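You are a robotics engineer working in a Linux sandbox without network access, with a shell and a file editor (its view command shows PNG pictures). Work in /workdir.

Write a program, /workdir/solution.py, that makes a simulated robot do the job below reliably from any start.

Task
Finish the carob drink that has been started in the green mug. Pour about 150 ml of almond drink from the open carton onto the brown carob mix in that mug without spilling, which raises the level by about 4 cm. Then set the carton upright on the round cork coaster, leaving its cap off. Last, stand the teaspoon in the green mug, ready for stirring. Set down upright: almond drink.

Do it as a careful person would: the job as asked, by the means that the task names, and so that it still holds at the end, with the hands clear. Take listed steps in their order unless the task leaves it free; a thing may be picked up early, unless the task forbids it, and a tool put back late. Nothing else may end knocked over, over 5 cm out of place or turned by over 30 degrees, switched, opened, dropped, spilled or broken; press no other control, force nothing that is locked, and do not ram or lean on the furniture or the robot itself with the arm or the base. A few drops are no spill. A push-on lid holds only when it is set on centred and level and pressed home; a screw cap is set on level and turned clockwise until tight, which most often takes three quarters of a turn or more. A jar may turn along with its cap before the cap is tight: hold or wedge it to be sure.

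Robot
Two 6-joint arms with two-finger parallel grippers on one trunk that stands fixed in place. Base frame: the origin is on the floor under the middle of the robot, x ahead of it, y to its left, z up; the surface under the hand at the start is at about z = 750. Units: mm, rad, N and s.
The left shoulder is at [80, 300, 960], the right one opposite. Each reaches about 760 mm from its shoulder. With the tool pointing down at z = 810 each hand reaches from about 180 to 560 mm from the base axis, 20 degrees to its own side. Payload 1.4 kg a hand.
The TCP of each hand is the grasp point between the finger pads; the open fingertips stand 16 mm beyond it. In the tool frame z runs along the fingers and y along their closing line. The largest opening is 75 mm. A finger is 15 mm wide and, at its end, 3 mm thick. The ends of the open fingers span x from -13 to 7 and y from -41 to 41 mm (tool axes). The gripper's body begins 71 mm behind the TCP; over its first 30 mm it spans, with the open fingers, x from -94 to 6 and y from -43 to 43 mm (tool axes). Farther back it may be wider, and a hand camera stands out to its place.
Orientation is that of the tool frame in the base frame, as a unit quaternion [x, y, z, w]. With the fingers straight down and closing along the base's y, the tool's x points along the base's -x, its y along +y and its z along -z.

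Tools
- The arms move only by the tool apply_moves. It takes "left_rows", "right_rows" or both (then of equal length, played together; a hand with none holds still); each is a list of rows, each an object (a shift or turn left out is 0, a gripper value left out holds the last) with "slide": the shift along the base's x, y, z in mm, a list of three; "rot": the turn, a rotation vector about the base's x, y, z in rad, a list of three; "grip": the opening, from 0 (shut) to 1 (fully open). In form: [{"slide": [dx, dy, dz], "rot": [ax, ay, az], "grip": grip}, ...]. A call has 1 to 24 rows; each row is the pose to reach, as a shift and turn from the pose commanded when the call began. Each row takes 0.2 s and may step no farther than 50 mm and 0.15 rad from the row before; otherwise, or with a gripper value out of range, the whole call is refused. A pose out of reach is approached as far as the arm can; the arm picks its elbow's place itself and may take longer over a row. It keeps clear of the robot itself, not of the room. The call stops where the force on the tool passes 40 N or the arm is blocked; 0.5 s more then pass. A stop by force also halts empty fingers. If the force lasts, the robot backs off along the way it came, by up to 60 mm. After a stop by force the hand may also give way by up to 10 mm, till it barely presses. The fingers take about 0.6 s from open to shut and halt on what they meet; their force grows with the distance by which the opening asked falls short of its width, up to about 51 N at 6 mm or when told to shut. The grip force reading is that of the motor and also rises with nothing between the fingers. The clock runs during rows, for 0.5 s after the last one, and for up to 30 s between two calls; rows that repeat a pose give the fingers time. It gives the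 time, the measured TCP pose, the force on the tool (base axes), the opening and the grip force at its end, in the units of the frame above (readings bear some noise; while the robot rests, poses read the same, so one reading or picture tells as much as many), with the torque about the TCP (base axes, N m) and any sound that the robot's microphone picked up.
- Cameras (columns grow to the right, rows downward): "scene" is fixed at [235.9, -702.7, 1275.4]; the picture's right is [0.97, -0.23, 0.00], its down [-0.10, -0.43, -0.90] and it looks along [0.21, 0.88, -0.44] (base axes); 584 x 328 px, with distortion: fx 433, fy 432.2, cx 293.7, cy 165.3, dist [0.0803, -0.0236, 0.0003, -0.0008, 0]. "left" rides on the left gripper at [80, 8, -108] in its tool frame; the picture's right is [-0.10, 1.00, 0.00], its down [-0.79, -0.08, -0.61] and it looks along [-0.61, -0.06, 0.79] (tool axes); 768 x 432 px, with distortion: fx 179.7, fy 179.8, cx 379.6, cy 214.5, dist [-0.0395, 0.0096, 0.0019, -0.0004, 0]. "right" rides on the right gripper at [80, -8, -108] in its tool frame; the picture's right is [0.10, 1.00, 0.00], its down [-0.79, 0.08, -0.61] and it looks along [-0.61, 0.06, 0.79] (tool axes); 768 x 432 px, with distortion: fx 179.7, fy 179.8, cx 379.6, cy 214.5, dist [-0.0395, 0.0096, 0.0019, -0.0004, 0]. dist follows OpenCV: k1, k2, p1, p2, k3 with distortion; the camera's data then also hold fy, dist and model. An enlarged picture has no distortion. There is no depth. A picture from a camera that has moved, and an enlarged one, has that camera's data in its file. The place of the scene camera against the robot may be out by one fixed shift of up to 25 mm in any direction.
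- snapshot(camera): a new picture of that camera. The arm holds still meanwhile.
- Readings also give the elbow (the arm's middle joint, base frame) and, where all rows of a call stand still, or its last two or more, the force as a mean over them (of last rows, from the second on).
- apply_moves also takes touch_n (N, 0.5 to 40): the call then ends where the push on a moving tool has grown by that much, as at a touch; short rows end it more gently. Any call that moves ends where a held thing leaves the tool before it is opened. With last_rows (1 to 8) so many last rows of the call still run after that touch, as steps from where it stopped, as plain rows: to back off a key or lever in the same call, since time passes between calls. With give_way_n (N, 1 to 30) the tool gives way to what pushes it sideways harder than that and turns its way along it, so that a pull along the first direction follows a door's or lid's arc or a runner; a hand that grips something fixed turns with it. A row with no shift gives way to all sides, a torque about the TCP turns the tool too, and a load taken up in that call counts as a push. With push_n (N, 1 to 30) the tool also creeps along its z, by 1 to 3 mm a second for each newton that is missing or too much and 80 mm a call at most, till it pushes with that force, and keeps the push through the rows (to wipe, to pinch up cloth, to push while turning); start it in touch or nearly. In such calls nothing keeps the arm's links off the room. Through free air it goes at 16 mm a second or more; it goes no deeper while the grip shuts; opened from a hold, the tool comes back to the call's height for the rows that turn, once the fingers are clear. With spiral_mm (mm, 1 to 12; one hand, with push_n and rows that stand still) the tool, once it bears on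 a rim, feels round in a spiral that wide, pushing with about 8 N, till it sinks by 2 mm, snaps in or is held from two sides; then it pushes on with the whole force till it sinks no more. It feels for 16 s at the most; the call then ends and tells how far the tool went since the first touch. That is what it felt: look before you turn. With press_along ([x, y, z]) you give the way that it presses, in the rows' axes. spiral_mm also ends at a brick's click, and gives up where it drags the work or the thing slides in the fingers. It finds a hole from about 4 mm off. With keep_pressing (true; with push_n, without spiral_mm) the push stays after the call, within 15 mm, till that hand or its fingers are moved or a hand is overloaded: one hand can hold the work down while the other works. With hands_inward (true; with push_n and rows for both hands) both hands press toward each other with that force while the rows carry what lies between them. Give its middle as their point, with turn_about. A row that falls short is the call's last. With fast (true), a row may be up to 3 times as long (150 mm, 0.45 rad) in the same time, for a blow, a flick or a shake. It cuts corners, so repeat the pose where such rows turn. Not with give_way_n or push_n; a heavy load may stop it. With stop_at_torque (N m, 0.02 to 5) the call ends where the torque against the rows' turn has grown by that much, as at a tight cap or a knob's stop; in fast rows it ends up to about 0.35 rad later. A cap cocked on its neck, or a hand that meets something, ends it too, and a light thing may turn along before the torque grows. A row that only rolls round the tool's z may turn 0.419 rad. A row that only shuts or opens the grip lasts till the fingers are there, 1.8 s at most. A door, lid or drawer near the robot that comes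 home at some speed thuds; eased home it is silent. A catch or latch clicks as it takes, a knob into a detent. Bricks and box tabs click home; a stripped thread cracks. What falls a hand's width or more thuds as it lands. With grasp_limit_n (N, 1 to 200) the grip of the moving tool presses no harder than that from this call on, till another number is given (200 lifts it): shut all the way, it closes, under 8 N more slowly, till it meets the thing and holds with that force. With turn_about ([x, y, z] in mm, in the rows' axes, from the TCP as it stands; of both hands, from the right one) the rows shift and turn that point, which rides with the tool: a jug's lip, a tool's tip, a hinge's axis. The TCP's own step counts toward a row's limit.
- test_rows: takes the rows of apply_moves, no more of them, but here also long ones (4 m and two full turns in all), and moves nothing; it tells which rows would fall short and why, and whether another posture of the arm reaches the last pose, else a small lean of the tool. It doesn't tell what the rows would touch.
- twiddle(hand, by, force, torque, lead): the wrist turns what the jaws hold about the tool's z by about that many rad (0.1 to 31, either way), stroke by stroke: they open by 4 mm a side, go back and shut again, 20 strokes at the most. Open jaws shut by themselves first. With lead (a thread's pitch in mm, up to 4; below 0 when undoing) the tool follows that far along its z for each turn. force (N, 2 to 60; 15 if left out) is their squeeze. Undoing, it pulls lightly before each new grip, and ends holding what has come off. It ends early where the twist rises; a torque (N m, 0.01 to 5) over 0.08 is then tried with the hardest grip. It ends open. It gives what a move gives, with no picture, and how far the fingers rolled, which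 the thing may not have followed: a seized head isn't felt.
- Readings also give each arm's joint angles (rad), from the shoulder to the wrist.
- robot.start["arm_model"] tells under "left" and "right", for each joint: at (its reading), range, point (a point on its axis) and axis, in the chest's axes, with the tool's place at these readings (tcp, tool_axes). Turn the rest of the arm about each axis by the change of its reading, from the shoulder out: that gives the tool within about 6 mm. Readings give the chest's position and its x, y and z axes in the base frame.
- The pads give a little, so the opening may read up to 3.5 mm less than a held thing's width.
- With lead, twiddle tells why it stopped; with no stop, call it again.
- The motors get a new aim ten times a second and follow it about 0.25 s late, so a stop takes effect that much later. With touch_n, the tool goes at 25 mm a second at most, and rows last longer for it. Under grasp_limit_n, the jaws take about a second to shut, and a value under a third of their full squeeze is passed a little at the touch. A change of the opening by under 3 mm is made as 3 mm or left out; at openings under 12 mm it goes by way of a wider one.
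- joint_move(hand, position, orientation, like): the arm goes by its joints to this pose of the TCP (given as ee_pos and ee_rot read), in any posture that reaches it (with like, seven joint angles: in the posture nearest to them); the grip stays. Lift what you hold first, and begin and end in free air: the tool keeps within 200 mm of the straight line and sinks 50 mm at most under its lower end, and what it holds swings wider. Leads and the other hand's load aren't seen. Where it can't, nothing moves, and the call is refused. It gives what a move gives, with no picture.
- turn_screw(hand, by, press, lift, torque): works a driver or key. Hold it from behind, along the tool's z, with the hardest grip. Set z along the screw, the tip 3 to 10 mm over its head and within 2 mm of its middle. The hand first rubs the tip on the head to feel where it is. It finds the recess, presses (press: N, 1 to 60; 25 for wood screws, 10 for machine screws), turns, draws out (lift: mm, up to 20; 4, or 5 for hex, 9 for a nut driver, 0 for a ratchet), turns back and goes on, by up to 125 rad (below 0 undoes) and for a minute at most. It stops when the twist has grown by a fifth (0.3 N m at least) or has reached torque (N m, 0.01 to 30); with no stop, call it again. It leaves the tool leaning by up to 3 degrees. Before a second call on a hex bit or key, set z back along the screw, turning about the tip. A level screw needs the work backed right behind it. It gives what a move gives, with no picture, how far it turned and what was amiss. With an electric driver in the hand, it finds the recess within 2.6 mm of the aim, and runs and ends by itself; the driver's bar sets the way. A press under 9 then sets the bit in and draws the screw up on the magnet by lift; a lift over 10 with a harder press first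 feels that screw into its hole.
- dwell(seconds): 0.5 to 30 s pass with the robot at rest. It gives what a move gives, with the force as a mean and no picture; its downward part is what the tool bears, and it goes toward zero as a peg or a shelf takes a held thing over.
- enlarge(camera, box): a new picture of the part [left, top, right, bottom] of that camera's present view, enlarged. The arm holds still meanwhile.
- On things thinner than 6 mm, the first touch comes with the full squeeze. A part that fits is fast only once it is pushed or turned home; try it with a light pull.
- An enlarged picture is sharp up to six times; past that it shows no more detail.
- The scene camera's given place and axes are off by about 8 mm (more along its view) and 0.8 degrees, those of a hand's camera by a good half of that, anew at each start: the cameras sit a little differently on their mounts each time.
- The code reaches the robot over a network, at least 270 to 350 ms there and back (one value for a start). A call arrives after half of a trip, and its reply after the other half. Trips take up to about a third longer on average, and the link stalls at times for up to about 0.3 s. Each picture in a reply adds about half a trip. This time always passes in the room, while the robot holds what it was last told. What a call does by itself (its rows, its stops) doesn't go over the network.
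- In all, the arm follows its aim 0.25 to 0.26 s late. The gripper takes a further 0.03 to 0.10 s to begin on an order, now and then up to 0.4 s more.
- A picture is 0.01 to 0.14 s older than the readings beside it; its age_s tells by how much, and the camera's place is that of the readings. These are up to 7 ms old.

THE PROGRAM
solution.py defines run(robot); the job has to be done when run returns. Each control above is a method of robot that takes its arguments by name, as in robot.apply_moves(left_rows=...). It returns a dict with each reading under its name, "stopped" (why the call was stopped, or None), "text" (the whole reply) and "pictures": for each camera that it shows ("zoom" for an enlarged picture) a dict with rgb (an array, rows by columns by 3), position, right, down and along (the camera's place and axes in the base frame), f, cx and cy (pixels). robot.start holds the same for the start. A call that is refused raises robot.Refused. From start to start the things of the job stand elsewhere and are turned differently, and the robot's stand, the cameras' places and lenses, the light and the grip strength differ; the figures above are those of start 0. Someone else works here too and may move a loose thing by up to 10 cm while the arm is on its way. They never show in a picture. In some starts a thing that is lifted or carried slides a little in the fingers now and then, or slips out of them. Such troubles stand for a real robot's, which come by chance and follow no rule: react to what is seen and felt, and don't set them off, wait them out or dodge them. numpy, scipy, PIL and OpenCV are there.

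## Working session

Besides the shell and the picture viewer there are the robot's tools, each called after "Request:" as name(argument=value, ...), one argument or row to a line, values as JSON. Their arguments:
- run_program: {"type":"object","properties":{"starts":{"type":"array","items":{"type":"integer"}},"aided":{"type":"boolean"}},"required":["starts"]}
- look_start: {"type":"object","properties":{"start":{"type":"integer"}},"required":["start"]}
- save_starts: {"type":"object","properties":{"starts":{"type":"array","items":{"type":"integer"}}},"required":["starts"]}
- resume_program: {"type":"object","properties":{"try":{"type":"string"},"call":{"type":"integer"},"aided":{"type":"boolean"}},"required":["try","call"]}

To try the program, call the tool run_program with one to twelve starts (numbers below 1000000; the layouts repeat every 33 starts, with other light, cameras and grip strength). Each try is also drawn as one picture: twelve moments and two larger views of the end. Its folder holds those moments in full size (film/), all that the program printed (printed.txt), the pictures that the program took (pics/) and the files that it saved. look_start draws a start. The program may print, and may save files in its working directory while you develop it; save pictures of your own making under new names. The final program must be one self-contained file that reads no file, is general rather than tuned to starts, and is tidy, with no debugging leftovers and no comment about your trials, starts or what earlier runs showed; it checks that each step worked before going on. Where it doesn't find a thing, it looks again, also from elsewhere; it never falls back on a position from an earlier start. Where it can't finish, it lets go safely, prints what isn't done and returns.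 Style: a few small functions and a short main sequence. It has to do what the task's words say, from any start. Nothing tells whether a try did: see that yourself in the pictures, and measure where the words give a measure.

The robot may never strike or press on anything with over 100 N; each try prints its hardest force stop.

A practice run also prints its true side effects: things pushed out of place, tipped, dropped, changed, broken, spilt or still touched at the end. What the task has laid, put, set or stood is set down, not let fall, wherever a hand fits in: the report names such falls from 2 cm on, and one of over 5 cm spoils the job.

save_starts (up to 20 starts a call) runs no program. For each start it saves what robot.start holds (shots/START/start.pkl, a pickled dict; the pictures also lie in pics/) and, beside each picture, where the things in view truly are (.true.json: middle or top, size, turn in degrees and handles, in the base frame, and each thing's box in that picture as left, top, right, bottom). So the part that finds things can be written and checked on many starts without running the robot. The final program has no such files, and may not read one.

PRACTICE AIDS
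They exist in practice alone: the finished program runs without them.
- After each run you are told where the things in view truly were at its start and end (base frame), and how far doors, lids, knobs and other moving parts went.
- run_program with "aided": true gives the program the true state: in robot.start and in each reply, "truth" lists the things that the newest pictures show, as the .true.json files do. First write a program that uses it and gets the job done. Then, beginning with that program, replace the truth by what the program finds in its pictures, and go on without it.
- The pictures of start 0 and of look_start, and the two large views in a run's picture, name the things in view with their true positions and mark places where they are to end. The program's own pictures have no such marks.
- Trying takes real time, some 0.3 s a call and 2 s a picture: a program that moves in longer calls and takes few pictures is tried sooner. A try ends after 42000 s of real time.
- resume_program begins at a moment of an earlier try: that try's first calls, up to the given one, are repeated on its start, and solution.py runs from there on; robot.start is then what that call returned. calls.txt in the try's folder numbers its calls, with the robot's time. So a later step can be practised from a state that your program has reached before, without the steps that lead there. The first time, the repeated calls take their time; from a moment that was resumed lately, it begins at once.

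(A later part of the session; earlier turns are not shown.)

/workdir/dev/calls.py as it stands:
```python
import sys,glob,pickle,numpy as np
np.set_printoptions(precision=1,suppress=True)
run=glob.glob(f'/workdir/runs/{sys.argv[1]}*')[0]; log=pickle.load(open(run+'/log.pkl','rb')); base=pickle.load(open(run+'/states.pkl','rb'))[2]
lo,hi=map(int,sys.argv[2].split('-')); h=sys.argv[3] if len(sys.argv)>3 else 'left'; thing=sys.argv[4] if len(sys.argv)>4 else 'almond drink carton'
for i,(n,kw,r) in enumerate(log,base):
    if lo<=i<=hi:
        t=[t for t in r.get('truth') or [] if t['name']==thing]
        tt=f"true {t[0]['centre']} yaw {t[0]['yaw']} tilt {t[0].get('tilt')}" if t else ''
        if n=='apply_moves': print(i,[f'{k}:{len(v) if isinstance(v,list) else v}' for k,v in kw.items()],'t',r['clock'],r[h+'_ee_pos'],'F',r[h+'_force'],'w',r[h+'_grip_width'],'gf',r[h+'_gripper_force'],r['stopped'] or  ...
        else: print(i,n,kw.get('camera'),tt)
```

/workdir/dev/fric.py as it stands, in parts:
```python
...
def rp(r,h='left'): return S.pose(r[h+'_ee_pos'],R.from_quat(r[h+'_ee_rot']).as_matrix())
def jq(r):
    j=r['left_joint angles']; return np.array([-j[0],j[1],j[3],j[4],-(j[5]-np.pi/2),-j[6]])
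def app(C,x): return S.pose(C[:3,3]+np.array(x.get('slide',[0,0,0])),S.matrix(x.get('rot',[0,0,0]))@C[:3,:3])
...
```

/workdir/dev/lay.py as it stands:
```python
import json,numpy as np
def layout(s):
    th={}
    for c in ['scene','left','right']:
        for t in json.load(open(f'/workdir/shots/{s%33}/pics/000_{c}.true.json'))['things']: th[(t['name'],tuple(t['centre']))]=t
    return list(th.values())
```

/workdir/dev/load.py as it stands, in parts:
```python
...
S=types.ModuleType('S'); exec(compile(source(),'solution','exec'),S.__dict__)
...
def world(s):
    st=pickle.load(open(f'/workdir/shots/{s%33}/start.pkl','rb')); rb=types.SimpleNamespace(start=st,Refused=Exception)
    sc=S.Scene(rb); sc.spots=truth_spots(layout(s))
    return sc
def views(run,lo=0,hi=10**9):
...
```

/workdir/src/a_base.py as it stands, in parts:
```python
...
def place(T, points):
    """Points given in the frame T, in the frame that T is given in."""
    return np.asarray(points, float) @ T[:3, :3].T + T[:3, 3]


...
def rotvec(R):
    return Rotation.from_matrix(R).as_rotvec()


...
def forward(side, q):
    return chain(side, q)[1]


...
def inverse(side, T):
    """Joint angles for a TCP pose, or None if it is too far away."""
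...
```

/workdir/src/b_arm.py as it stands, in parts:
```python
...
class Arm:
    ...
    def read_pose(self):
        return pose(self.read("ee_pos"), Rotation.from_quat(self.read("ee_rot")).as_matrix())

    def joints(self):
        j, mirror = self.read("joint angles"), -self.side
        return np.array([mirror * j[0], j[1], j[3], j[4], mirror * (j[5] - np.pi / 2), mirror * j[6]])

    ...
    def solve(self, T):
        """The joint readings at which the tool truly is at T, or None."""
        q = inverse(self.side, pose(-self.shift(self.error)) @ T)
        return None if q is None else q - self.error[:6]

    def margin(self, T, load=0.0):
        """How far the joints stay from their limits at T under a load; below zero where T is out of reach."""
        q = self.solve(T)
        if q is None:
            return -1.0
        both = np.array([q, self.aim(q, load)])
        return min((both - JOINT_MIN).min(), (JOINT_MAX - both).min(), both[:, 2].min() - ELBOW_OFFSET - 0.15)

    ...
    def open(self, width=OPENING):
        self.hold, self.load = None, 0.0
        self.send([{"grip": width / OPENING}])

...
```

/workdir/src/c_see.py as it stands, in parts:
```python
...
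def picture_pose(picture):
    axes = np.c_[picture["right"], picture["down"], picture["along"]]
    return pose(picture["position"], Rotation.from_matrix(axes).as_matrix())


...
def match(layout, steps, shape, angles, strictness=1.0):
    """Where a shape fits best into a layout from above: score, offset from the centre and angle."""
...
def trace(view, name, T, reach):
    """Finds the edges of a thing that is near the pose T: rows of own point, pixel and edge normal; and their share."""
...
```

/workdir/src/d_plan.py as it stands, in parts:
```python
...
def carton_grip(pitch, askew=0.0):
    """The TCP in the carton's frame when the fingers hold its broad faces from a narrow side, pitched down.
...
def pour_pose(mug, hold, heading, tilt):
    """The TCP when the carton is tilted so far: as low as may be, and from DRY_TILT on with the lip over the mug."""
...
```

View /workdir/dev/m.png

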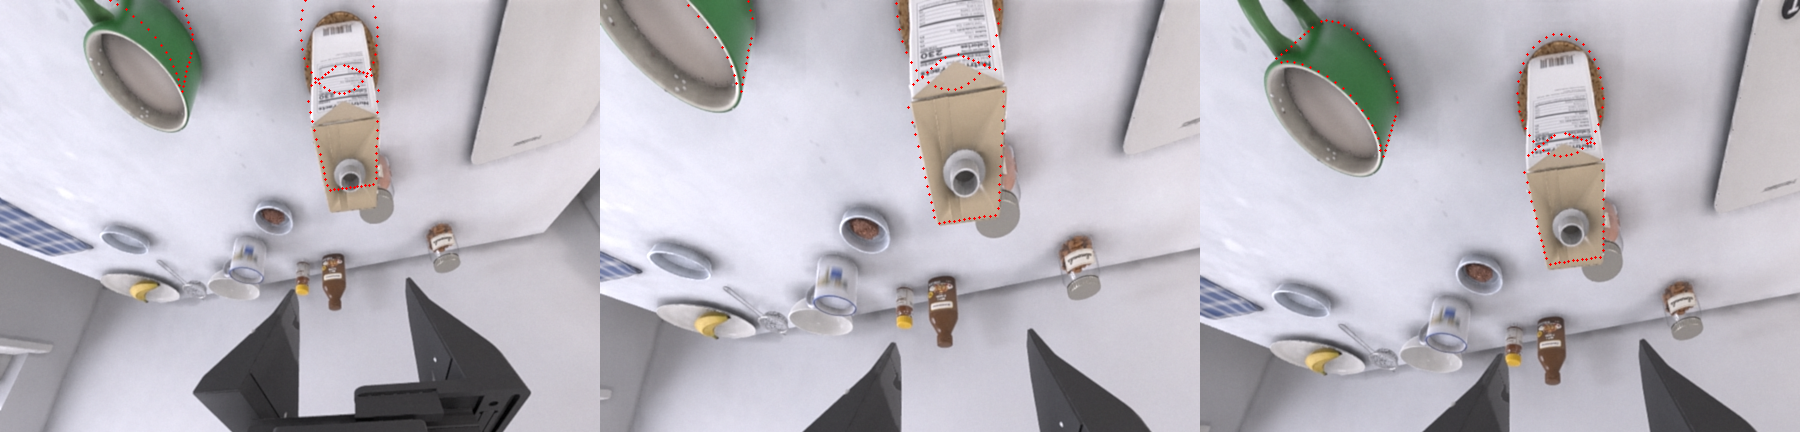

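```bash
cd /workdir/dev; cat > t.py <<'E'
from load import *
np.set_printoptions(precision=3,suppress=True,linewidth=200)
V,P=views('027_start59',28,270)
worst=[]
for i,p in P.items():
    if p.name!='apply_moves': continue
    for h,a in p.arms.items():
        A=S.forward(a.side,a.joints()); B=a.read_pose()
        worst.append((np.linalg.norm((A-B)[:3,3]),np.degrees(np.linalg.norm(S.rotvec(A[:3,:3].T@B[:3,:3]))),i,h))
print(sorted(worst)[-3:],sorted(worst,key=lambda w:w[1])[-3:])
for i in (133,165):
    a=P[i].arms['left']; v=V[i+1]
    q=S.inverse(1,S.picture_pose(v.lens)@np.linalg.inv(a.mount)); print(i,a.joints(),S.inverse(1,a.read_pose()),q, P[i].r['left_joint angles'])
    b=P[i-1].arms['left']; C=b.read_pose()
print(P[133].r['text'][:900])
E
python3 t.py | cut -c1-1000
```

```text
[(np.float64(0.8917170228286703), np.float64(0.15136757444107796), 264, 'right'), (np.float64(0.9219703357822504), np.float64(0.33418658461324613), 101, 'right'), (np.float64(0.9367279453661984), np.float64(0.173843792797876), 162, 'right')] [(np.float64(0.4921463508769229), np.float64(0.2311116038127272), 79, 'right'), (np.float64(0.5762584702492705), np.float64(0.2311116038127272), 81, 'right'), (np.float64(0.9219703357822504), np.float64(0.33418658461324613), 101, 'right')]
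133 [-0.202  0.62   0.428  1.449 -0.066 -0.12 ] [-0.203  0.617  0.434  1.446 -0.066 -0.12 ] [-0.203  0.631  0.424  1.452 -0.065 -0.119] [0.202, 0.62, 0.0, 0.428, 1.449, 1.637, 0.12]
165 [-0.199  0.606  0.499  1.459 -0.064 -0.117] [-0.198  0.611  0.49   1.465 -0.065 -0.118] [-0.198  0.614  0.487  1.466 -0.063 -0.117] [0.199, 0.606, 0.0, 0.499, 1.459, 1.635, 0.117]
clock: 207.7
left_ee_pos: [516.7, 211.8, 1130.9]
left_ee_rot: [0.029, 0.948, -0.02, 0.318]
left_force: [-6.9, 2.0, -6.2]
left_wrist_torque: [-0.1, -0.35, -0.1]
left_grip_width: 75.0
left_gripper_force: 0.0
left_joint angles: [0.202, 0.62, 0.0, 0.428, 1.449, 1.637, 0.12]
left_elbow: [229.9, 265.1, 1175.2]
right_ee_pos: [355.6, -361.9, 1169.3]
right_ee_rot: [0.093, 0.943, -0.029, 0.318]
right_force: [0.5, 0.3, -1.7]
right_wrist_torque: [-0.03, -0.03, -0.07]
right_grip_width: 75.0
right_gripper_force: 0.1
right_joint angles: [-0.213, -0.075, 0.0, 1.176, 1.389, 1.557, -0.012]
right_elbow: [60.0, -300.0, 1222.9]
left joints allow a turn about the tool's z of: [2.269, -1.92]
chest position: [0.0, 0.1, 960.0]
chest axes: [[1.0, 0.0, 0.0], [0.0, 1.0, 0.0], [0.0, 0.0, 1.0]]
```

```bash
cd /workdir/dev; grep -h "^\[20[0-9]\]\|^\[21[0-2]\]" ../runs/027_start67/trace.txt | cut -c1-150; cat > t.py <<'E'
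from load import *
import re,glob
np.set_printoptions(precision=2,suppress=True,linewidth=200)
rows=[]
for run in ('027_start59','027_start4','027_start67','016_start11','016_start46','016_start53','016_start62','016_start59'):
    try: V,P=views(run,29)
    except Exception as e: print(run,e); continue
    for line in open(f'/workdir/runs/{run}/trace.txt'):
        m=re.match(r'\[(\d+)\] sight (\w+) (\w+) \[.*\] err \[\s*(\S+)\s+(\S+)\s*\]',line)
        if not m or int(m[1]) not in V: continue
        i=int(m[1]); v=V[i]; a=v.arm; A=a.read_pose()@a.mount; B=S.picture_pose(v.lens)
        d=np.linalg.norm((A-B)[:3,3]); r=np.degrees(np.linalg.norm(S.rotvec(A[:3,:3].T@B[:3,:3])))
        rows.append((np.hypot(float(m[4]),float(m[5])),run,i,m[2],m[3],d,r,v.q))
rows.sort(key=lambda r:-r[0])
print(len(rows))
for r in rows[:16]: print('%.0f'%r[0],*r[1:5],'%.1f %.2f'%r[5:7],r[7])
print([ (round(r[0]),round(r[7][2],2)) for r in rows if r[7][2]<0.62])
E
python3 t.py | cut -c1-1000
```

```text
[200] coaster_shows True 0.75
[204] set_down [586.  54.] aim [587.  54.]
[208] sight left carton NONE
[210] sight left carton [579.  65.] err [-2.  9.] -0deg
[210] coaster_shows True 0.70
[210] > stand_spoon t=
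[211] > take_spoon t=345.7
133
780 016_start59 221 right spoon 0.6 0.22 [ 1.2   0.9   0.74  0.81 -0.11  0.52]
559 016_start59 204 right spoon 1.1 0.28 [ 1.07  0.36  1.74  0.58 -0.26  0.2 ]
451 016_start59 174 right spoon 0.2 0.07 [ 0.96 -0.14  2.22  0.51  0.05  0.06]
437 016_start59 161 right spoon 0.4 0.12 [ 0.92 -0.2   2.27  0.54  0.05  0.06]
417 016_start59 148 right spoon 0.3 0.08 [ 1.03 -0.35  2.19  0.82 -0.19 -0.38]
333 016_start59 141 right spoon 1.5 0.10 [ 0.62 -0.53  2.5   0.66  0.05  0.07]
40 027_start59 134 left carton 3.0 0.59 [-0.2   0.62  0.43  1.45 -0.07 -0.12]
17 027_start67 318 right spoon 0.4 0.43 [ 0.27  0.66  1.32  0.72 -0.34 -0.58]
13 016_start53 91 left carton 0.7 0.06 [-0.1   0.54  0.81  1.02 -0.06 -0.06]
12 027_start67 315 right spoon 0.5 0.19 [ 0.29  0.58  1.33  0.76 -0.28 -0.46]
11 027_start59 166 left carton 0.6 0.21 [-0.2   0.61  0.5   1.46 -0.06 -0.12]
10 027_start67 339 right spoon 0.6 0.26 [ 0.32  0.6   1.31  0.78 -0.27 -0.46]
10 016_start11 137 left carton 0.4 0.10 [-0.39  0.62  0.67  1.07 -0.01  0.02]
10 027_start67 313 right spoon 0.7 0.21 [ 0.3   0.02  2.06  0.52 -0.01  0.05]
9 027_start67 210 left carton 1.4 0.18 [-0.55  0.67  0.69  0.87 -0.23  0.49]
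8 016_start62 307 right spoon 0.6 0.25 [ 0.18  0.33  1.86  0.46 -0.18 -0.26]
[(40, np.float64(0.43)), (11, np.float64(0.5)), (8, np.float64(0.5)), (7, np.float64(0.43)), (7, np.float64(0.59)), (2, np.float64(0.56))]
```

```bash
cd /workdir/dev; python3 calls.py 027_start59 223-227 right teaspoon; python3 calls.py 027_start59 246-249 right teaspoon; python3 calls.py 027_start4 187-191 right teaspoon;  python3 calls.py 027_start67 299-309 right teaspoon; tail -n 3 ../runs/027_start59/trace.txt; ls ../runs/027_start67; cat ../runs/027_start67/printed.txt | cut -c1-200 | tail -20
```

```text
223 ['right_rows:1'] t 334.9 [351.6, -421.4, 766.7] F [-1.4, -1.7, 6.3] w 39.6 gf 0.6  true [382.0, -380.0, 757.0] yaw 48.0 tilt 13
224 ['right_rows:1', 'grasp_limit_n:200'] t 336.3 [349.7, -419.5, 766.4] F [-2.1, -0.9, 5.3] w 7.2 gf 53.2  true [382.0, -380.0, 757.0] yaw 47.0 tilt 7
225 ['right_rows:3'] t 337.7 [346.6, -416.5, 789.0] F [0.4, 0.0, -3.0] w 7.2 gf 52.6  true [379.0, -377.0, 779.0] yaw 47.0 tilt 7
226 ['right_rows:3'] t 339.1 [348.2, -420.6, 886.3] F [0.3, 0.2, -1.8] w 0.0 gf 41.3 stopped in row 3 (right hand): the held thing left the tool; the commanded pose is now the measured one true [367.0, -389.0, 757.0] yaw 49.0 tilt 13
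227 ['left_rows:1'] t 340.1 [348.3, -420.3, 886.1] F [-0.3, 0.8, -0.6] w 0.0 gf 40.6  true [367.0, -389.0, 757.0] yaw 49.0 tilt 13
246 ['right_rows:1'] t 368.6 [335.2, -429.9, 766.4] F [-1.7, 0.5, 4.9] w 40.0 gf 0.1  true [367.0, -389.0, 757.0] yaw 49.0 tilt 13
247 ['right_rows:1', 'grasp_limit_n:200'] t 370.1 [333.7, -427.8, 766.3] F [-1.0, -0.6, 5.1] w 7.2 gf 52.6  true [366.0, -388.0, 757.0] yaw 47.0 tilt 12
248 ['right_rows:3'] t 371.4 [330.9, -424.7, 791.2] F [-0.4, -1.1, -3.5] w 7.2 gf 53.4  true [363.0, -385.0, 781.0] yaw 47.0 tilt 12
249 ['right_rows:3'] t 372.9 [330.1, -427.8, 891.5] F [2.4, -3.3, -2.2] w 7.2 gf 52.9  true [362.0, -389.0, 881.0] yaw 46.0 tilt 12
187 ['right_rows:1'] t 303.3 [289.5, -235.6, 767.0] F [-1.9, 0.4, 5.3] w 40.1 gf 0.1  true [250.0, -225.0, 757.0] yaw 164.0 tilt 0
188 ['right_rows:1', 'grasp_limit_n:200'] t 304.6 [288.5, -237.7, 766.9] F [-1.4, 0.2, 5.6] w 7.2 gf 56.5  true [250.0, -226.0, 757.0] yaw 163.0 tilt 2
189 ['right_rows:3'] t 306.0 [284.9, -237.4, 790.1] F [-2.9, -0.5, -1.9] w 7.2 gf 56.9  true [246.0, -226.0, 780.0] yaw 163.0 tilt 2
190 ['right_rows:3'] t 307.5 [295.2, -238.6, 888.6] F [-0.3, 0.3, -3.0] w 0.0 gf 43.2 stopped in row 3 (right hand): the held thing left the tool; the commanded pose is now the measured one true [261.0, -228.0, 757.0] yaw 166.0 tilt 18
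191 ['left_rows:1'] t 308.6 [295.1, -238.5, 888.3] F [0.7, 0.7, 0.9] w 0.0 gf 43.6  true [261.0, -228.0, 757.0] yaw 166.0 tilt 18
299 ['right_rows:1'] t 472.5 [433.4, -237.2, 771.0] F [-3.0, -1.7, 7.9] w 39.6 gf 0.4  true [442.0, -190.0, 757.0] yaw 75.0 tilt 13
300 ['right_rows:1', 'grasp_limit_n:200'] t 473.7 [432.0, -236.1, 770.8] F [-2.5, -0.4, 6.1] w 6.9 gf 58.9  true [441.0, -188.0, 757.0] yaw 73.0 tilt 12
301 ['right_rows:3'] t 475.2 [426.0, -236.6, 789.9] F [1.0, 0.5, -3.2] w 6.9 gf 58.9  true [434.0, -189.0, 774.0] yaw 73.0 tilt 11
302 ['right_rows:4'] t 476.9 [427.8, -238.6, 895.5] F [-1.0, 0.3, -3.0] w 6.9 gf 58.7  true [437.0, -192.0, 879.0] yaw 72.0 tilt 13
303 ['left_rows:15'] t 480.7 [428.2, -238.8, 896.2] F [-0.2, -0.1, -2.5] w 6.9 gf 58.7  true [437.0, -192.0, 879.0] yaw 72.0 tilt 13
304 enlarge left true [437.0, -192.0, 879.0] yaw 72.0 tilt 13
305 ['left_rows:5'] t 483.4 [428.3, -238.6, 896.4] F [0.4, -0.1, -2.1] w 6.9 gf 58.8  true [437.0, -192.0, 880.0] yaw 72.0 tilt 13
306 ['right_rows:18'] t 486.0 [442.6, -175.7, 920.5] F [-0.6, 0.7, 0.0] w 0.0 gf 45.5 stopped in row 7 (right hand): the held thing left the tool; the commanded pose is now the measured one true [557.0, -110.0, 758.0] yaw 53.0 tilt 177
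307 ['left_rows:12'] t 489.3 [442.7, -175.7, 920.6] F [1.3, -0.6, -0.7] w 0.0 gf 45.3  true [557.0, -110.0, 758.0] yaw 53.0 tilt 176
308 ['right_rows:1'] t 490.6 [442.6, -175.5, 920.5] F [-1.8, -0.7, -0.9] w 39.9 gf 0.1  true [557.0, -110.0, 758.0] yaw 53.0 tilt 176
309 ['right_rows:1'] t 491.6 [442.6, -175.5, 920.5] F [-1.2, -1.0, -0.1] w 39.9 gf 0.0  true [557.0, -110.0, 758.0] yaw 53.0 tilt 176
[263] sight left mug [466.  20.] err [-2.  3.]
[269] newcomer 372 [-3. -2. 34.] expect [-3. -2. 36.] tilt 80.7 load 0.0 w 7.2 | true-est own [ 0. -2.  3.] tilt 82
[275] newcomer 116 [28. 22. -1.]
calls.txt
film
film.png
log.pkl
pics
printed.txt
solution.py
states.pkl
trace.txt
pour_drink: the carton has slid in the fingers
[51] !! stopped stopped in row 1 (left hand): the force on the tool passed its limit at 42 N (the readings are from after the stop); the commanded pose is now the measured one
let_go: the left arm was stopped: stopped in row 1 (left hand): the force on the tool passed its limit at 42 N (the readings are from after the stop); the commanded pose is now the measured one
[67] read_level True 23.5 goal 63.5
[68] !! stopped stopped in row 19 (left hand): the arm was blocked; the commanded pose is now the measured one
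pour_drink: the left arm was stopped: stopped in row 19 (left hand): the arm was blocked; the commanded pose is now the measured one
[88] !! stopped stopped in row 3 (left hand): the arm was blocked; the commanded pose is now the measured one
pour_drink: the left arm was stopped: stopped in row 3 (left hand): the arm was blocked; the commanded pose is now the measured one
[108] !! stopped stopped in row 3 (left hand): the arm was blocked; the commanded pose is now the measured one
pour_drink: the left arm was stopped: stopped in row 3 (left hand): the arm was blocked; the commanded pose is now the measured one
[131] read_level True 23.5 goal 63.5
[161] read_level True 41.0 goal 63.5
[164] read_level True 40.7 goal 63.5
[193] read_level True 66.5 goal 63.5
[306] !! stopped stopped in row 7 (right hand): the held thing left the tool; the commanded pose is now the measured one
[306] !! heard thud
stand_spoon: the right hand lost what it held
Done: the drink is poured, the carton is on the coaster and the spoon stands in the mug.
```

```bash
cd /workdir/dev; cat fric.py | head -20; cat > t.py <<'E'
from fric import *
np.set_printoptions(precision=2,suppress=True,linewidth=200)
def droop(a,q,load): return np.linalg.norm(S.rotvec(S.forward(1,a.aim(q,load))[:3,:3]@S.forward(1,q)[:3,:3].T))
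for name in ('027_start67','027_start57','027_start4','027_start59'):
    run='/workdir/runs/'+name; log=pickle.load(open(run+'/log.pkl','rb')); marks=pickle.load(open(run+'/states.pkl','rb'))[1]; C=rp(log[0][2]); out=[]
    for i,(n,kw,r) in enumerate(log):
        if n!='apply_moves' or 'left_rows' not in kw: continue
        Cs=[app(C,x) for x in kw['left_rows']]; M=rp(r); st=marks.get(i+1,marks[i])['arms']['left']
        a=S.Arm.__new__(S.Arm); a.__dict__.update(st); q=jq(r)
        if marks[i]['arms']['left']['load']>3:
            d=np.linalg.norm(S.rotvec(Cs[-1][:3,:3]@M[:3,:3].T))
            if r['stopped']: out.append(f'{i}:STOP'); 
            else: out.append(f'{i}:{d:.2f}/{droop(a,q,a.load):.2f}(L{a.load:.1f},q4 {q[4]:.1f})')
        C=M if r['stopped'] else Cs[-1]
    print(name,' '.join(out[:16]))
E
python3 t.py
```

```text
import sys,glob,pickle; sys.path.insert(0,'/workdir/dev')
from load import *
from scipy.spatial.transform import Rotation as R
np.set_printoptions(precision=3,suppress=True,linewidth=200)
def rp(r,h='left'): return S.pose(r[h+'_ee_pos'],R.from_quat(r[h+'_ee_rot']).as_matrix())
def jq(r):
    j=r['left_joint angles']; return np.array([-j[0],j[1],j[3],j[4],-(j[5]-np.pi/2),-j[6]])
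def app(C,x): return S.pose(C[:3,3]+np.array(x.get('slide',[0,0,0])),S.matrix(x.get('rot',[0,0,0]))@C[:3,:3])
def data(run):
    log=pickle.load(open(run+'/log.pkl','rb')); C=rp(log[0][2]); out=[]; last=log[0][2]; lost=False
    a=S.Arm.__new__(S.Arm); a.side=1; a.load_point=S.place(np.linalg.inv(S.carton_grip(0.31)),S.CARTON_MIDDLE)
    for i,(n,kw,r) in enumerate(log):
        if n!='apply_moves' or 'left_rows' not in kw: continue
        Cs=[C]+[app(C,x) for x in kw['left_rows']]; C=Cs[-1]; M=rp(r); qs=[S.inverse(1,c) for c in Cs]
        lost|=bool(r['stopped']) or any(q is None for q in qs) or np.linalg.norm((C-M)[:3,3])>100 or (r['left_grip_width']>70 and np.linalg.norm(S.rotvec(C[:3,:3]@M[:3,:3].T))>0.1)
        if not lost:
            q=jq(r); back=qs[max(len(qs)-4,0)]
            out.append(dict(i=i,dev=qs[-1]-q,dir=qs[-1]-back,moved=q-jq(last),lev=a.levers(q),held=50<r['left_grip_width']<65 and r['left_force'][2]<-1.5 and np.linalg.norm((C-M)[:3,3])>25,q=q,F=r['left_force']))
        if lost and r['left_grip_width']>70: C=M; lost=False
        last=r
027_start67 45:0.10/0.13(L11.2,q4 -1.1) 46:0.04/0.03(L2.6,q4 -1.1) 63:0.12/0.16(L11.0,q4 -1.3) 64:0.13/0.14(L10.0,q4 -1.3) 68:STOP 87:0.09/0.24(L9.8,q4 -0.1) 88:STOP 107:0.09/0.23(L9.6,q4 -0.1) 108:STOP 127:0.06/0.20(L8.8,q4 -0.1) 128:0.06/0.20(L8.6,q4 -0.1) 132:0.10/0.20(L8.5,q4 0.4) 135:0.15/0.17(L9.0,q4 -0.4) 137:0.16/0.17(L9.4,q4 -0.5) 139:0.16/0.16(L9.2,q4 -0.6) 141:0.18/0.16(L9.3,q4 -0.6)
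027_start57 53:0.18/0.20(L10.6,q4 -0.9) 54:0.18/0.19(L9.7,q4 -0.9) 58:0.23/0.24(L9.7,q4 0.4) 61:0.21/0.22(L9.7,q4 -0.3) 63:0.21/0.22(L9.9,q4 -0.3) 65:0.21/0.22(L10.2,q4 -0.3) 67:0.19/0.20(L9.4,q4 -0.4) 69:0.19/0.20(L9.9,q4 -0.4) 71:0.19/0.20(L9.8,q4 -0.5) 73:0.18/0.19(L9.8,q4 -0.5) 75:0.18/0.19(L10.3,q4 -0.6) 77:0.17/0.17(L9.4,q4 -0.6) 85:0.21/0.23(L9.4,q4 0.4) 86:0.21/0.21(L8.6,q4 0.4) 91:STOP
027_start4 40:0.15/0.18(L11.5,q4 1.1) 41:0.14/0.16(L9.8,q4 1.1) 45:0.22/0.23(L10.4,q4 0.5) 48:0.20/0.20(L10.5,q4 -0.4) 50:0.19/0.20(L10.3,q4 -0.4) 52:0.18/0.18(L10.1,q4 -0.5) 54:0.18/0.18(L10.5,q4 -0.5) 56:0.17/0.17(L10.2,q4 -0.5) 58:0.16/0.17(L10.3,q4 -0.6) 60:0.16/0.17(L10.7,q4 -0.6) 62:0.16/0.16(L10.5,q4 -0.7) 64:0.14/0.14(L10.1,q4 -0.7) 69:0.21/0.23(L10.1,q4 0.5) 70:0.20/0.22(L9.4,q4 0.5) 75:0.20/0.20(L8.8,q4 0.5) 78:0.17/0.17(L8.8,q4 -0.4)
027_start59 53:0.12/0.14(L7.7,q4 0.9) 54:0.13/0.14(L8.2,q4 0.9) 58:0.17/0.18(L7.6,q4 0.4) 61:0.14/0.15(L7.5,q4 -0.4) 63:0.14/0.15(L7.9,q4 -0.5) 65:0.13/0.14(L8.0,q4 -0.5) 67:0.12/0.14(L7.9,q4 -0.6) 69:0.12/0.13(L8.1,q4 -0.6) 71:0.12/0.13(L8.1,q4 -0.7) 73:0.11/0.12(L8.3,q4 -0.7) 75:0.11/0.11(L8.0,q4 -0.7) 77:0.11/0.11(L8.2,q4 -0.8) 79:0.10/0.10(L7.9,q4 -0.8) 81:0.10/0.09(L7.7,q4 -0.9) 84:0.15/0.19(L7.7,q4 0.3) 85:0.14/0.15(L6.2,q4 0.4)
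```

```bash
cd /workdir/dev; cat exp_head.py | head -40; cat > t.py <<'E'
from load import *
np.set_printoptions(precision=2,suppress=True,linewidth=200)
D=S.DEG
def droop(a,T,load):
    q=a.solve(T); return np.linalg.norm(S.rotvec(S.forward(1,a.aim(q,load))[:3,:3]@S.forward(1,q)[:3,:3].T))
for s in (0,4,1,24,26,17,29):
    sc=world(s); a=sc.left; mug=sc.spots['mug']; line=f'{s} mug {mug[:2].round()} '
    for pitch in (18,26,30,36):
        a.hold=S.carton_grip(pitch*D); a.load_point=S.place(np.linalg.inv(a.hold),S.CARTON_MIDDLE); res=[]
        for h in np.arange(-120,80,10)*D:
            P=[S.pour_pose(mug,a.hold,h,t*D) for t in (97,80,63,46,25,0)]
            m=min(a.margin(T,10.5) for T in P)
            if m>0.03: res.append((round(h/D),round(m,2),round(droop(a,P[5],10.5),2),round(max(droop(a,T,10.5) for T in P[:4]),2)))
        print(line,pitch,' '.join(f'{r[0]}:m{r[1]:.2f}/{r[2]:.2f}/{r[3]:.2f}'.replace('0.','.') for r in res))
E
python3 t.py
```

```text
import pickle, numpy as np,sys
sys.path.insert(0,'/workdir/dev')
from load import S
from fric import rp,jq,app
np.set_printoptions(precision=3,suppress=True,linewidth=200)
class X:
    def __init__(s,robot,run,call):
        s.robot=robot; s.log=pickle.load(open(f'/workdir/runs/{run}/log.pkl','rb')); s.C=rp(s.log[0][2]); lost=False
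        for n,kw,r in s.log[:call+1]:
            if 'left_rows' in kw:
                s.C=app(s.C,kw['left_rows'][-1]); lost|=bool(r['stopped'])
                if lost and r['left_grip_width']>70: s.C=rp(r); lost=False
        s.show(robot.start)
    def show(s,r):
        M=rp(r); s.r=r; print(round(np.linalg.norm((s.C-M)[:3,3]),1),round(np.linalg.norm(S.rotvec(s.C[:3,:3]@M[:3,:3].T)),3),S.inverse(1,s.C)-jq(r),r['left_ee_pos'],r['left_force'],(r['stopped'] or '')[:50])
    def go(s,Ts,**kw):
        r=s.robot.apply_moves(left_rows=[{'slide':(T-s.C)[:3,3].tolist(),'rot':S.rotvec(T[:3,:3]@s.C[:3,:3].T).tolist()} for T in Ts],**kw); s.C=Ts[-1]; s.show(r); return not r['stopped']
    def poses(s,call): return [app(s.C,x) for x in s.log[call][1]['left_rows']]
0 mug [409.  72.]  18 -90:m.03/.16/.33 -80:m.11/.17/.32 -70:m.11/.17/.30 -60:m.11/.18/.28 -50:m.17/.20/.26 -40:m.28/.21/.23 -30:m.34/.23/.20 -20:m.19/.24/.16 -10:m.08/.24/.15 0:m.04/.23/.19
0 mug [409.  72.]  26 -90:m.08/.15/.33 -80:m.08/.16/.31 -70:m.07/.17/.29 -60:m.12/.18/.26 -50:m.21/.19/.24 -40:m.37/.21/.21 -30:m.38/.22/.17 -20:m.15/.23/.14 0:m.04/.22/.20
0 mug [409.  72.]  30 -90:m.07/.15/.33 -80:m.04/.16/.31 -70:m.05/.17/.28 -60:m.12/.18/.25 -50:m.23/.19/.23 -40:m.42/.20/.20 -30:m.28/.22/.17 -20:m.07/.23/.15
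0 mug [409.  72.]  36 -70:m.05/.16/.26 -60:m.14/.17/.24 -50:m.28/.18/.21 -40:m.38/.19/.18 -30:m.15/.20/.15
4 mug [409.   6.]  18 -90:m.09/.17/.33 -80:m.16/.18/.31 -70:m.20/.19/.29 -60:m.23/.20/.27 -50:m.32/.22/.24 -40:m.47/.23/.21 -30:m.37/.24/.17 -20:m.21/.25/.14 -10:m.07/.24/.18 0:m.11/.20/.20
4 mug [409.   6.]  26 -90:m.13/.16/.32 -80:m.16/.17/.30 -70:m.19/.19/.27 -60:m.26/.20/.25 -50:m.39/.21/.22 -40:m.48/.22/.19 -30:m.25/.23/.16 -20:m.06/.24/.16 -10:m.04/.23/.20
4 mug [409.   6.]  30 -90:m.14/.16/.32 -80:m.14/.17/.29 -70:m.18/.18/.26 -60:m.27/.19/.24 -50:m.40/.21/.21 -40:m.39/.22/.18 -30:m.16/.23/.15
4 mug [409.   6.]  36 -90:m.09/.15/.30 -80:m.12/.16/.27 -70:m.19/.17/.25 -60:m.31/.19/.22 -50:m.42/.20/.19 -40:m.25/.21/.16 -30:m.03/.22/.16
1 mug [451.  -4.]  18 -90:m.08/.17/.33 -80:m.15/.18/.32 -70:m.21/.19/.29 -60:m.28/.21/.27 -50:m.35/.22/.25 -40:m.44/.24/.22 -30:m.51/.25/.19 -20:m.28/.25/.15 -10:m.10/.24/.16 0:m.07/.22/.19
1 mug [451.  -4.]  26 -80:m.17/.18/.31 -70:m.23/.19/.28 -60:m.29/.20/.26 -50:m.37/.22/.23 -40:m.48/.23/.20 -30:m.32/.24/.17 -20:m.12/.24/.14
1 mug [451.  -4.]  30 -80:m.18/.17/.30 -70:m.23/.19/.27 -60:m.29/.20/.25 -50:m.37/.21/.22 -40:m.46/.22/.19 -30:m.24/.23/.16 -20:m.04/.23/.16
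1 mug [451.  -4.]  36 -80:m.19/.17/.28 -70:m.23/.18/.25 -60:m.29/.19/.23 -50:m.38/.20/.20 -40:m.32/.21/.17 -30:m.10/.22/.15
24 mug [585. -39.]  18 -60:m.25/.23/.29 -50:m.31/.24/.27 -40:m.38/.25/.25 -30:m.48/.26/.22 -20:m.45/.26/.19 -10:m.24/.26/.16 0:m.08/.24/.16
24 mug [585. -39.]  26 -60:m.25/.22/.28 -50:m.32/.23/.26 -40:m.40/.24/.23 -30:m.49/.25/.20 -20:m.27/.25/.17 -10:m.08/.25/.15
24 mug [585. -39.]  30 -60:m.10/.21/.27 -50:m.32/.23/.25 -40:m.40/.24/.22 -30:m.40/.24/.19 -20:m.19/.25/.16
24 mug [585. -39.]  36 -50:m.32/.22/.23 -40:m.41/.22/.20 -30:m.27/.23/.17 -20:m.06/.23/.16
26 mug [468.  16.]  18 -80:m.13/.18/.32 -70:m.19/.19/.30 -60:m.26/.20/.28 -50:m.33/.22/.26 -40:m.41/.23/.23 -30:m.53/.24/.20 -20:m.35/.25/.16 -10:m.15/.25/.14 0:m.06/.22/.19
26 mug [468.  16.]  26 -80:m.15/.18/.31 -70:m.21/.19/.29 -60:m.27/.20/.26 -50:m.34/.21/.24 -40:m.44/.23/.21 -30:m.39/.24/.18 -20:m.18/.24/.15
26 mug [468.  16.]  30 -80:m.16/.17/.31 -70:m.21/.18/.28 -60:m.27/.20/.25 -50:m.34/.21/.23 -40:m.45/.22/.20 -30:m.30/.23/.17 -20:m.09/.23/.15
26 mug [468.  16.]  36 -80:m.13/.16/.29 -70:m.22/.18/.26 -60:m.27/.19/.24 -50:m.35/.20/.21 -40:m.39/.21/.18 -30:m.17/.22/.16
17 mug [498.   6.]  18 -80:m.13/.18/.33 -70:m.19/.19/.31 -60:m.25/.21/.28 -50:m.32/.22/.26 -40:m.40/.24/.24 -30:m.51/.25/.20 -20:m.39/.25/.17 -10:m.18/.25/.14 0:m.06/.23/.18
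17 mug [498.   6.]  26 -70:m.20/.19/.29 -60:m.26/.20/.27 -50:m.33/.22/.24 -40:m.42/.23/.22 -30:m.43/.24/.18 -20:m.21/.24/.16 -10:m.04/.24/.17
17 mug [498.   6.]  30 -70:m.21/.19/.28 -60:m.26/.20/.26 -50:m.33/.21/.23 -40:m.43/.22/.21 -30:m.34/.23/.18 -20:m.13/.24/.15
17 mug [498.   6.]  36 -70:m.21/.18/.27 -60:m.27/.19/.24 -50:m.34/.20/.22 -40:m.43/.21/.19 -30:m.21/.22/.16
29 mug [436. -46.]  18 -90:m.12/.18/.33 -80:m.18/.19/.31 -70:m.24/.20/.28 -60:m.31/.22/.26 -50:m.39/.23/.24 -40:m.50/.24/.21 -30:m.41/.25/.17 -20:m.20/.25/.14 -10:m.06/.23/.18
29 mug [436. -46.]  26 -90:m.14/.17/.32 -80:m.20/.19/.29 -70:m.25/.20/.27 -60:m.32/.21/.25 -50:m.41/.23/.22 -40:m.45/.24/.19 -30:m.23/.24/.16 -20:m.05/.24/.17 -10:m.04/.22/.20
29 mug [436. -46.]  30 -80:m.20/.18/.29 -70:m.26/.20/.26 -60:m.33/.21/.24 -50:m.42/.22/.21 -40:m.36/.23/.18 -30:m.14/.24/.15
29 mug [436. -46.]  36 -80:m.21/.17/.27 -70:m.26/.19/.24 -60:m.33/.20/.22 -50:m.44/.21/.19 -40:m.23/.22/.16
```

```bash
cd /workdir/runs; tail -n 22 030_start57/solution.py | cut -c1-260; cut -c1-110 030_start57/printed.txt | head -60
```

```text
def run(robot):
    x=X(robot,'027_start57',90); base=S.above(x.C,75); qb=S.inverse(1,base)
    def go(Ts,**kw):
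        M0=rp(x.r)
        rows=[{'slide':(T-x.C)[:3,3].tolist(),'rot':S.rotvec(T[:3,:3]@x.C[:3,:3].T).tolist()} for T in Ts]
        r=robot.apply_moves(left_rows=rows,**kw); x.C=Ts[-1]; x.r=r; M=rp(r)
        if r['stopped']: x.C=S.forward(1,jq(r)+[0,-0.03,-0.025,-0.135,0,0]); return 'B'
        return '%.0f'%(100*np.linalg.norm(S.rotvec(x.C[:3,:3]@M[:3,:3].T)))
    for k,back in [(1.6,0),(2.5,0),(2.5,120)]:
      base=S.pose([-0.82*back,0.57*back*0.5,0])@base; qb=S.inverse(1,base)
      for name,hs in [('1',[3]),('2',[3,0]),('3',[3,3,0]),('3null',[0,0,0]),('6',[3,3,3,3,3,0]),('1+4',[2,2,2,2,2])]:
        o=[]
        for rep in range(2):
            top=S.forward(1,qb+k*np.array([0,-0.02,-0.015,-0.035,0,0]))
            for _ in range(4):
                o.append('r'+go(S.between(x.C,top,25,0.08)+[top,top]+S.between(top,base,40,0.12)))
                if o[-1]!='rB': break
            for i in range(3):
                o.append(go([S.above(base,h*(-1)**i) for h in hs]))
                if o[-1]=='B': break
            if x.r['left_ee_pos'][2]<890 or x.r['left_grip_width']<40: print('low',o); return
        print(k,back,name,' '.join(o))
66.9 0.209 [ 0.005 -0.032 -0.031 -0.144  0.018 -0.002] [619.2, 117.5, 909.6] [-0.4, 0.1, -5.1] 
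1.6 0 1 r21 21 22 22 r21 22 22 23
1.6 0 2 r21 22 22 22 r21 22 22 22
1.6 0 3 r21 22 23 23 r21 22 22 22
1.6 0 3null r21 21 22 22 r21 21 21 21
1.6 0 6 rB r21 22 22 22 r21 22 22 22
1.6 0 1+4 r20 21 21 22 r22 22 22 22
2.5 0 1 r21 22 22 22 r20 21 22 22
2.5 0 2 r20 21 21 22 r20 21 22 22
2.5 0 3 r20 21 21 22 r20 21 22 22
2.5 0 3null r20 20 20 20 r20 20 20 20
2.5 0 6 r20 21 22 22 r20 21 22 22
2.5 0 1+4 r20 21 22 22 r20 20 21 21
2.5 120 1 r20 20 21 22 r20 20 21 22
2.5 120 2 r19 20 21 21 r19 20 20 21
2.5 120 3 r20 21 21 21 r20 21 21 21
2.5 120 3null r19 20 20 20 r19 20 20 20
2.5 120 6 r20 21 21 22 r19 21 21 21
2.5 120 1+4 r20 20 21 21 r20 20 21 21
```

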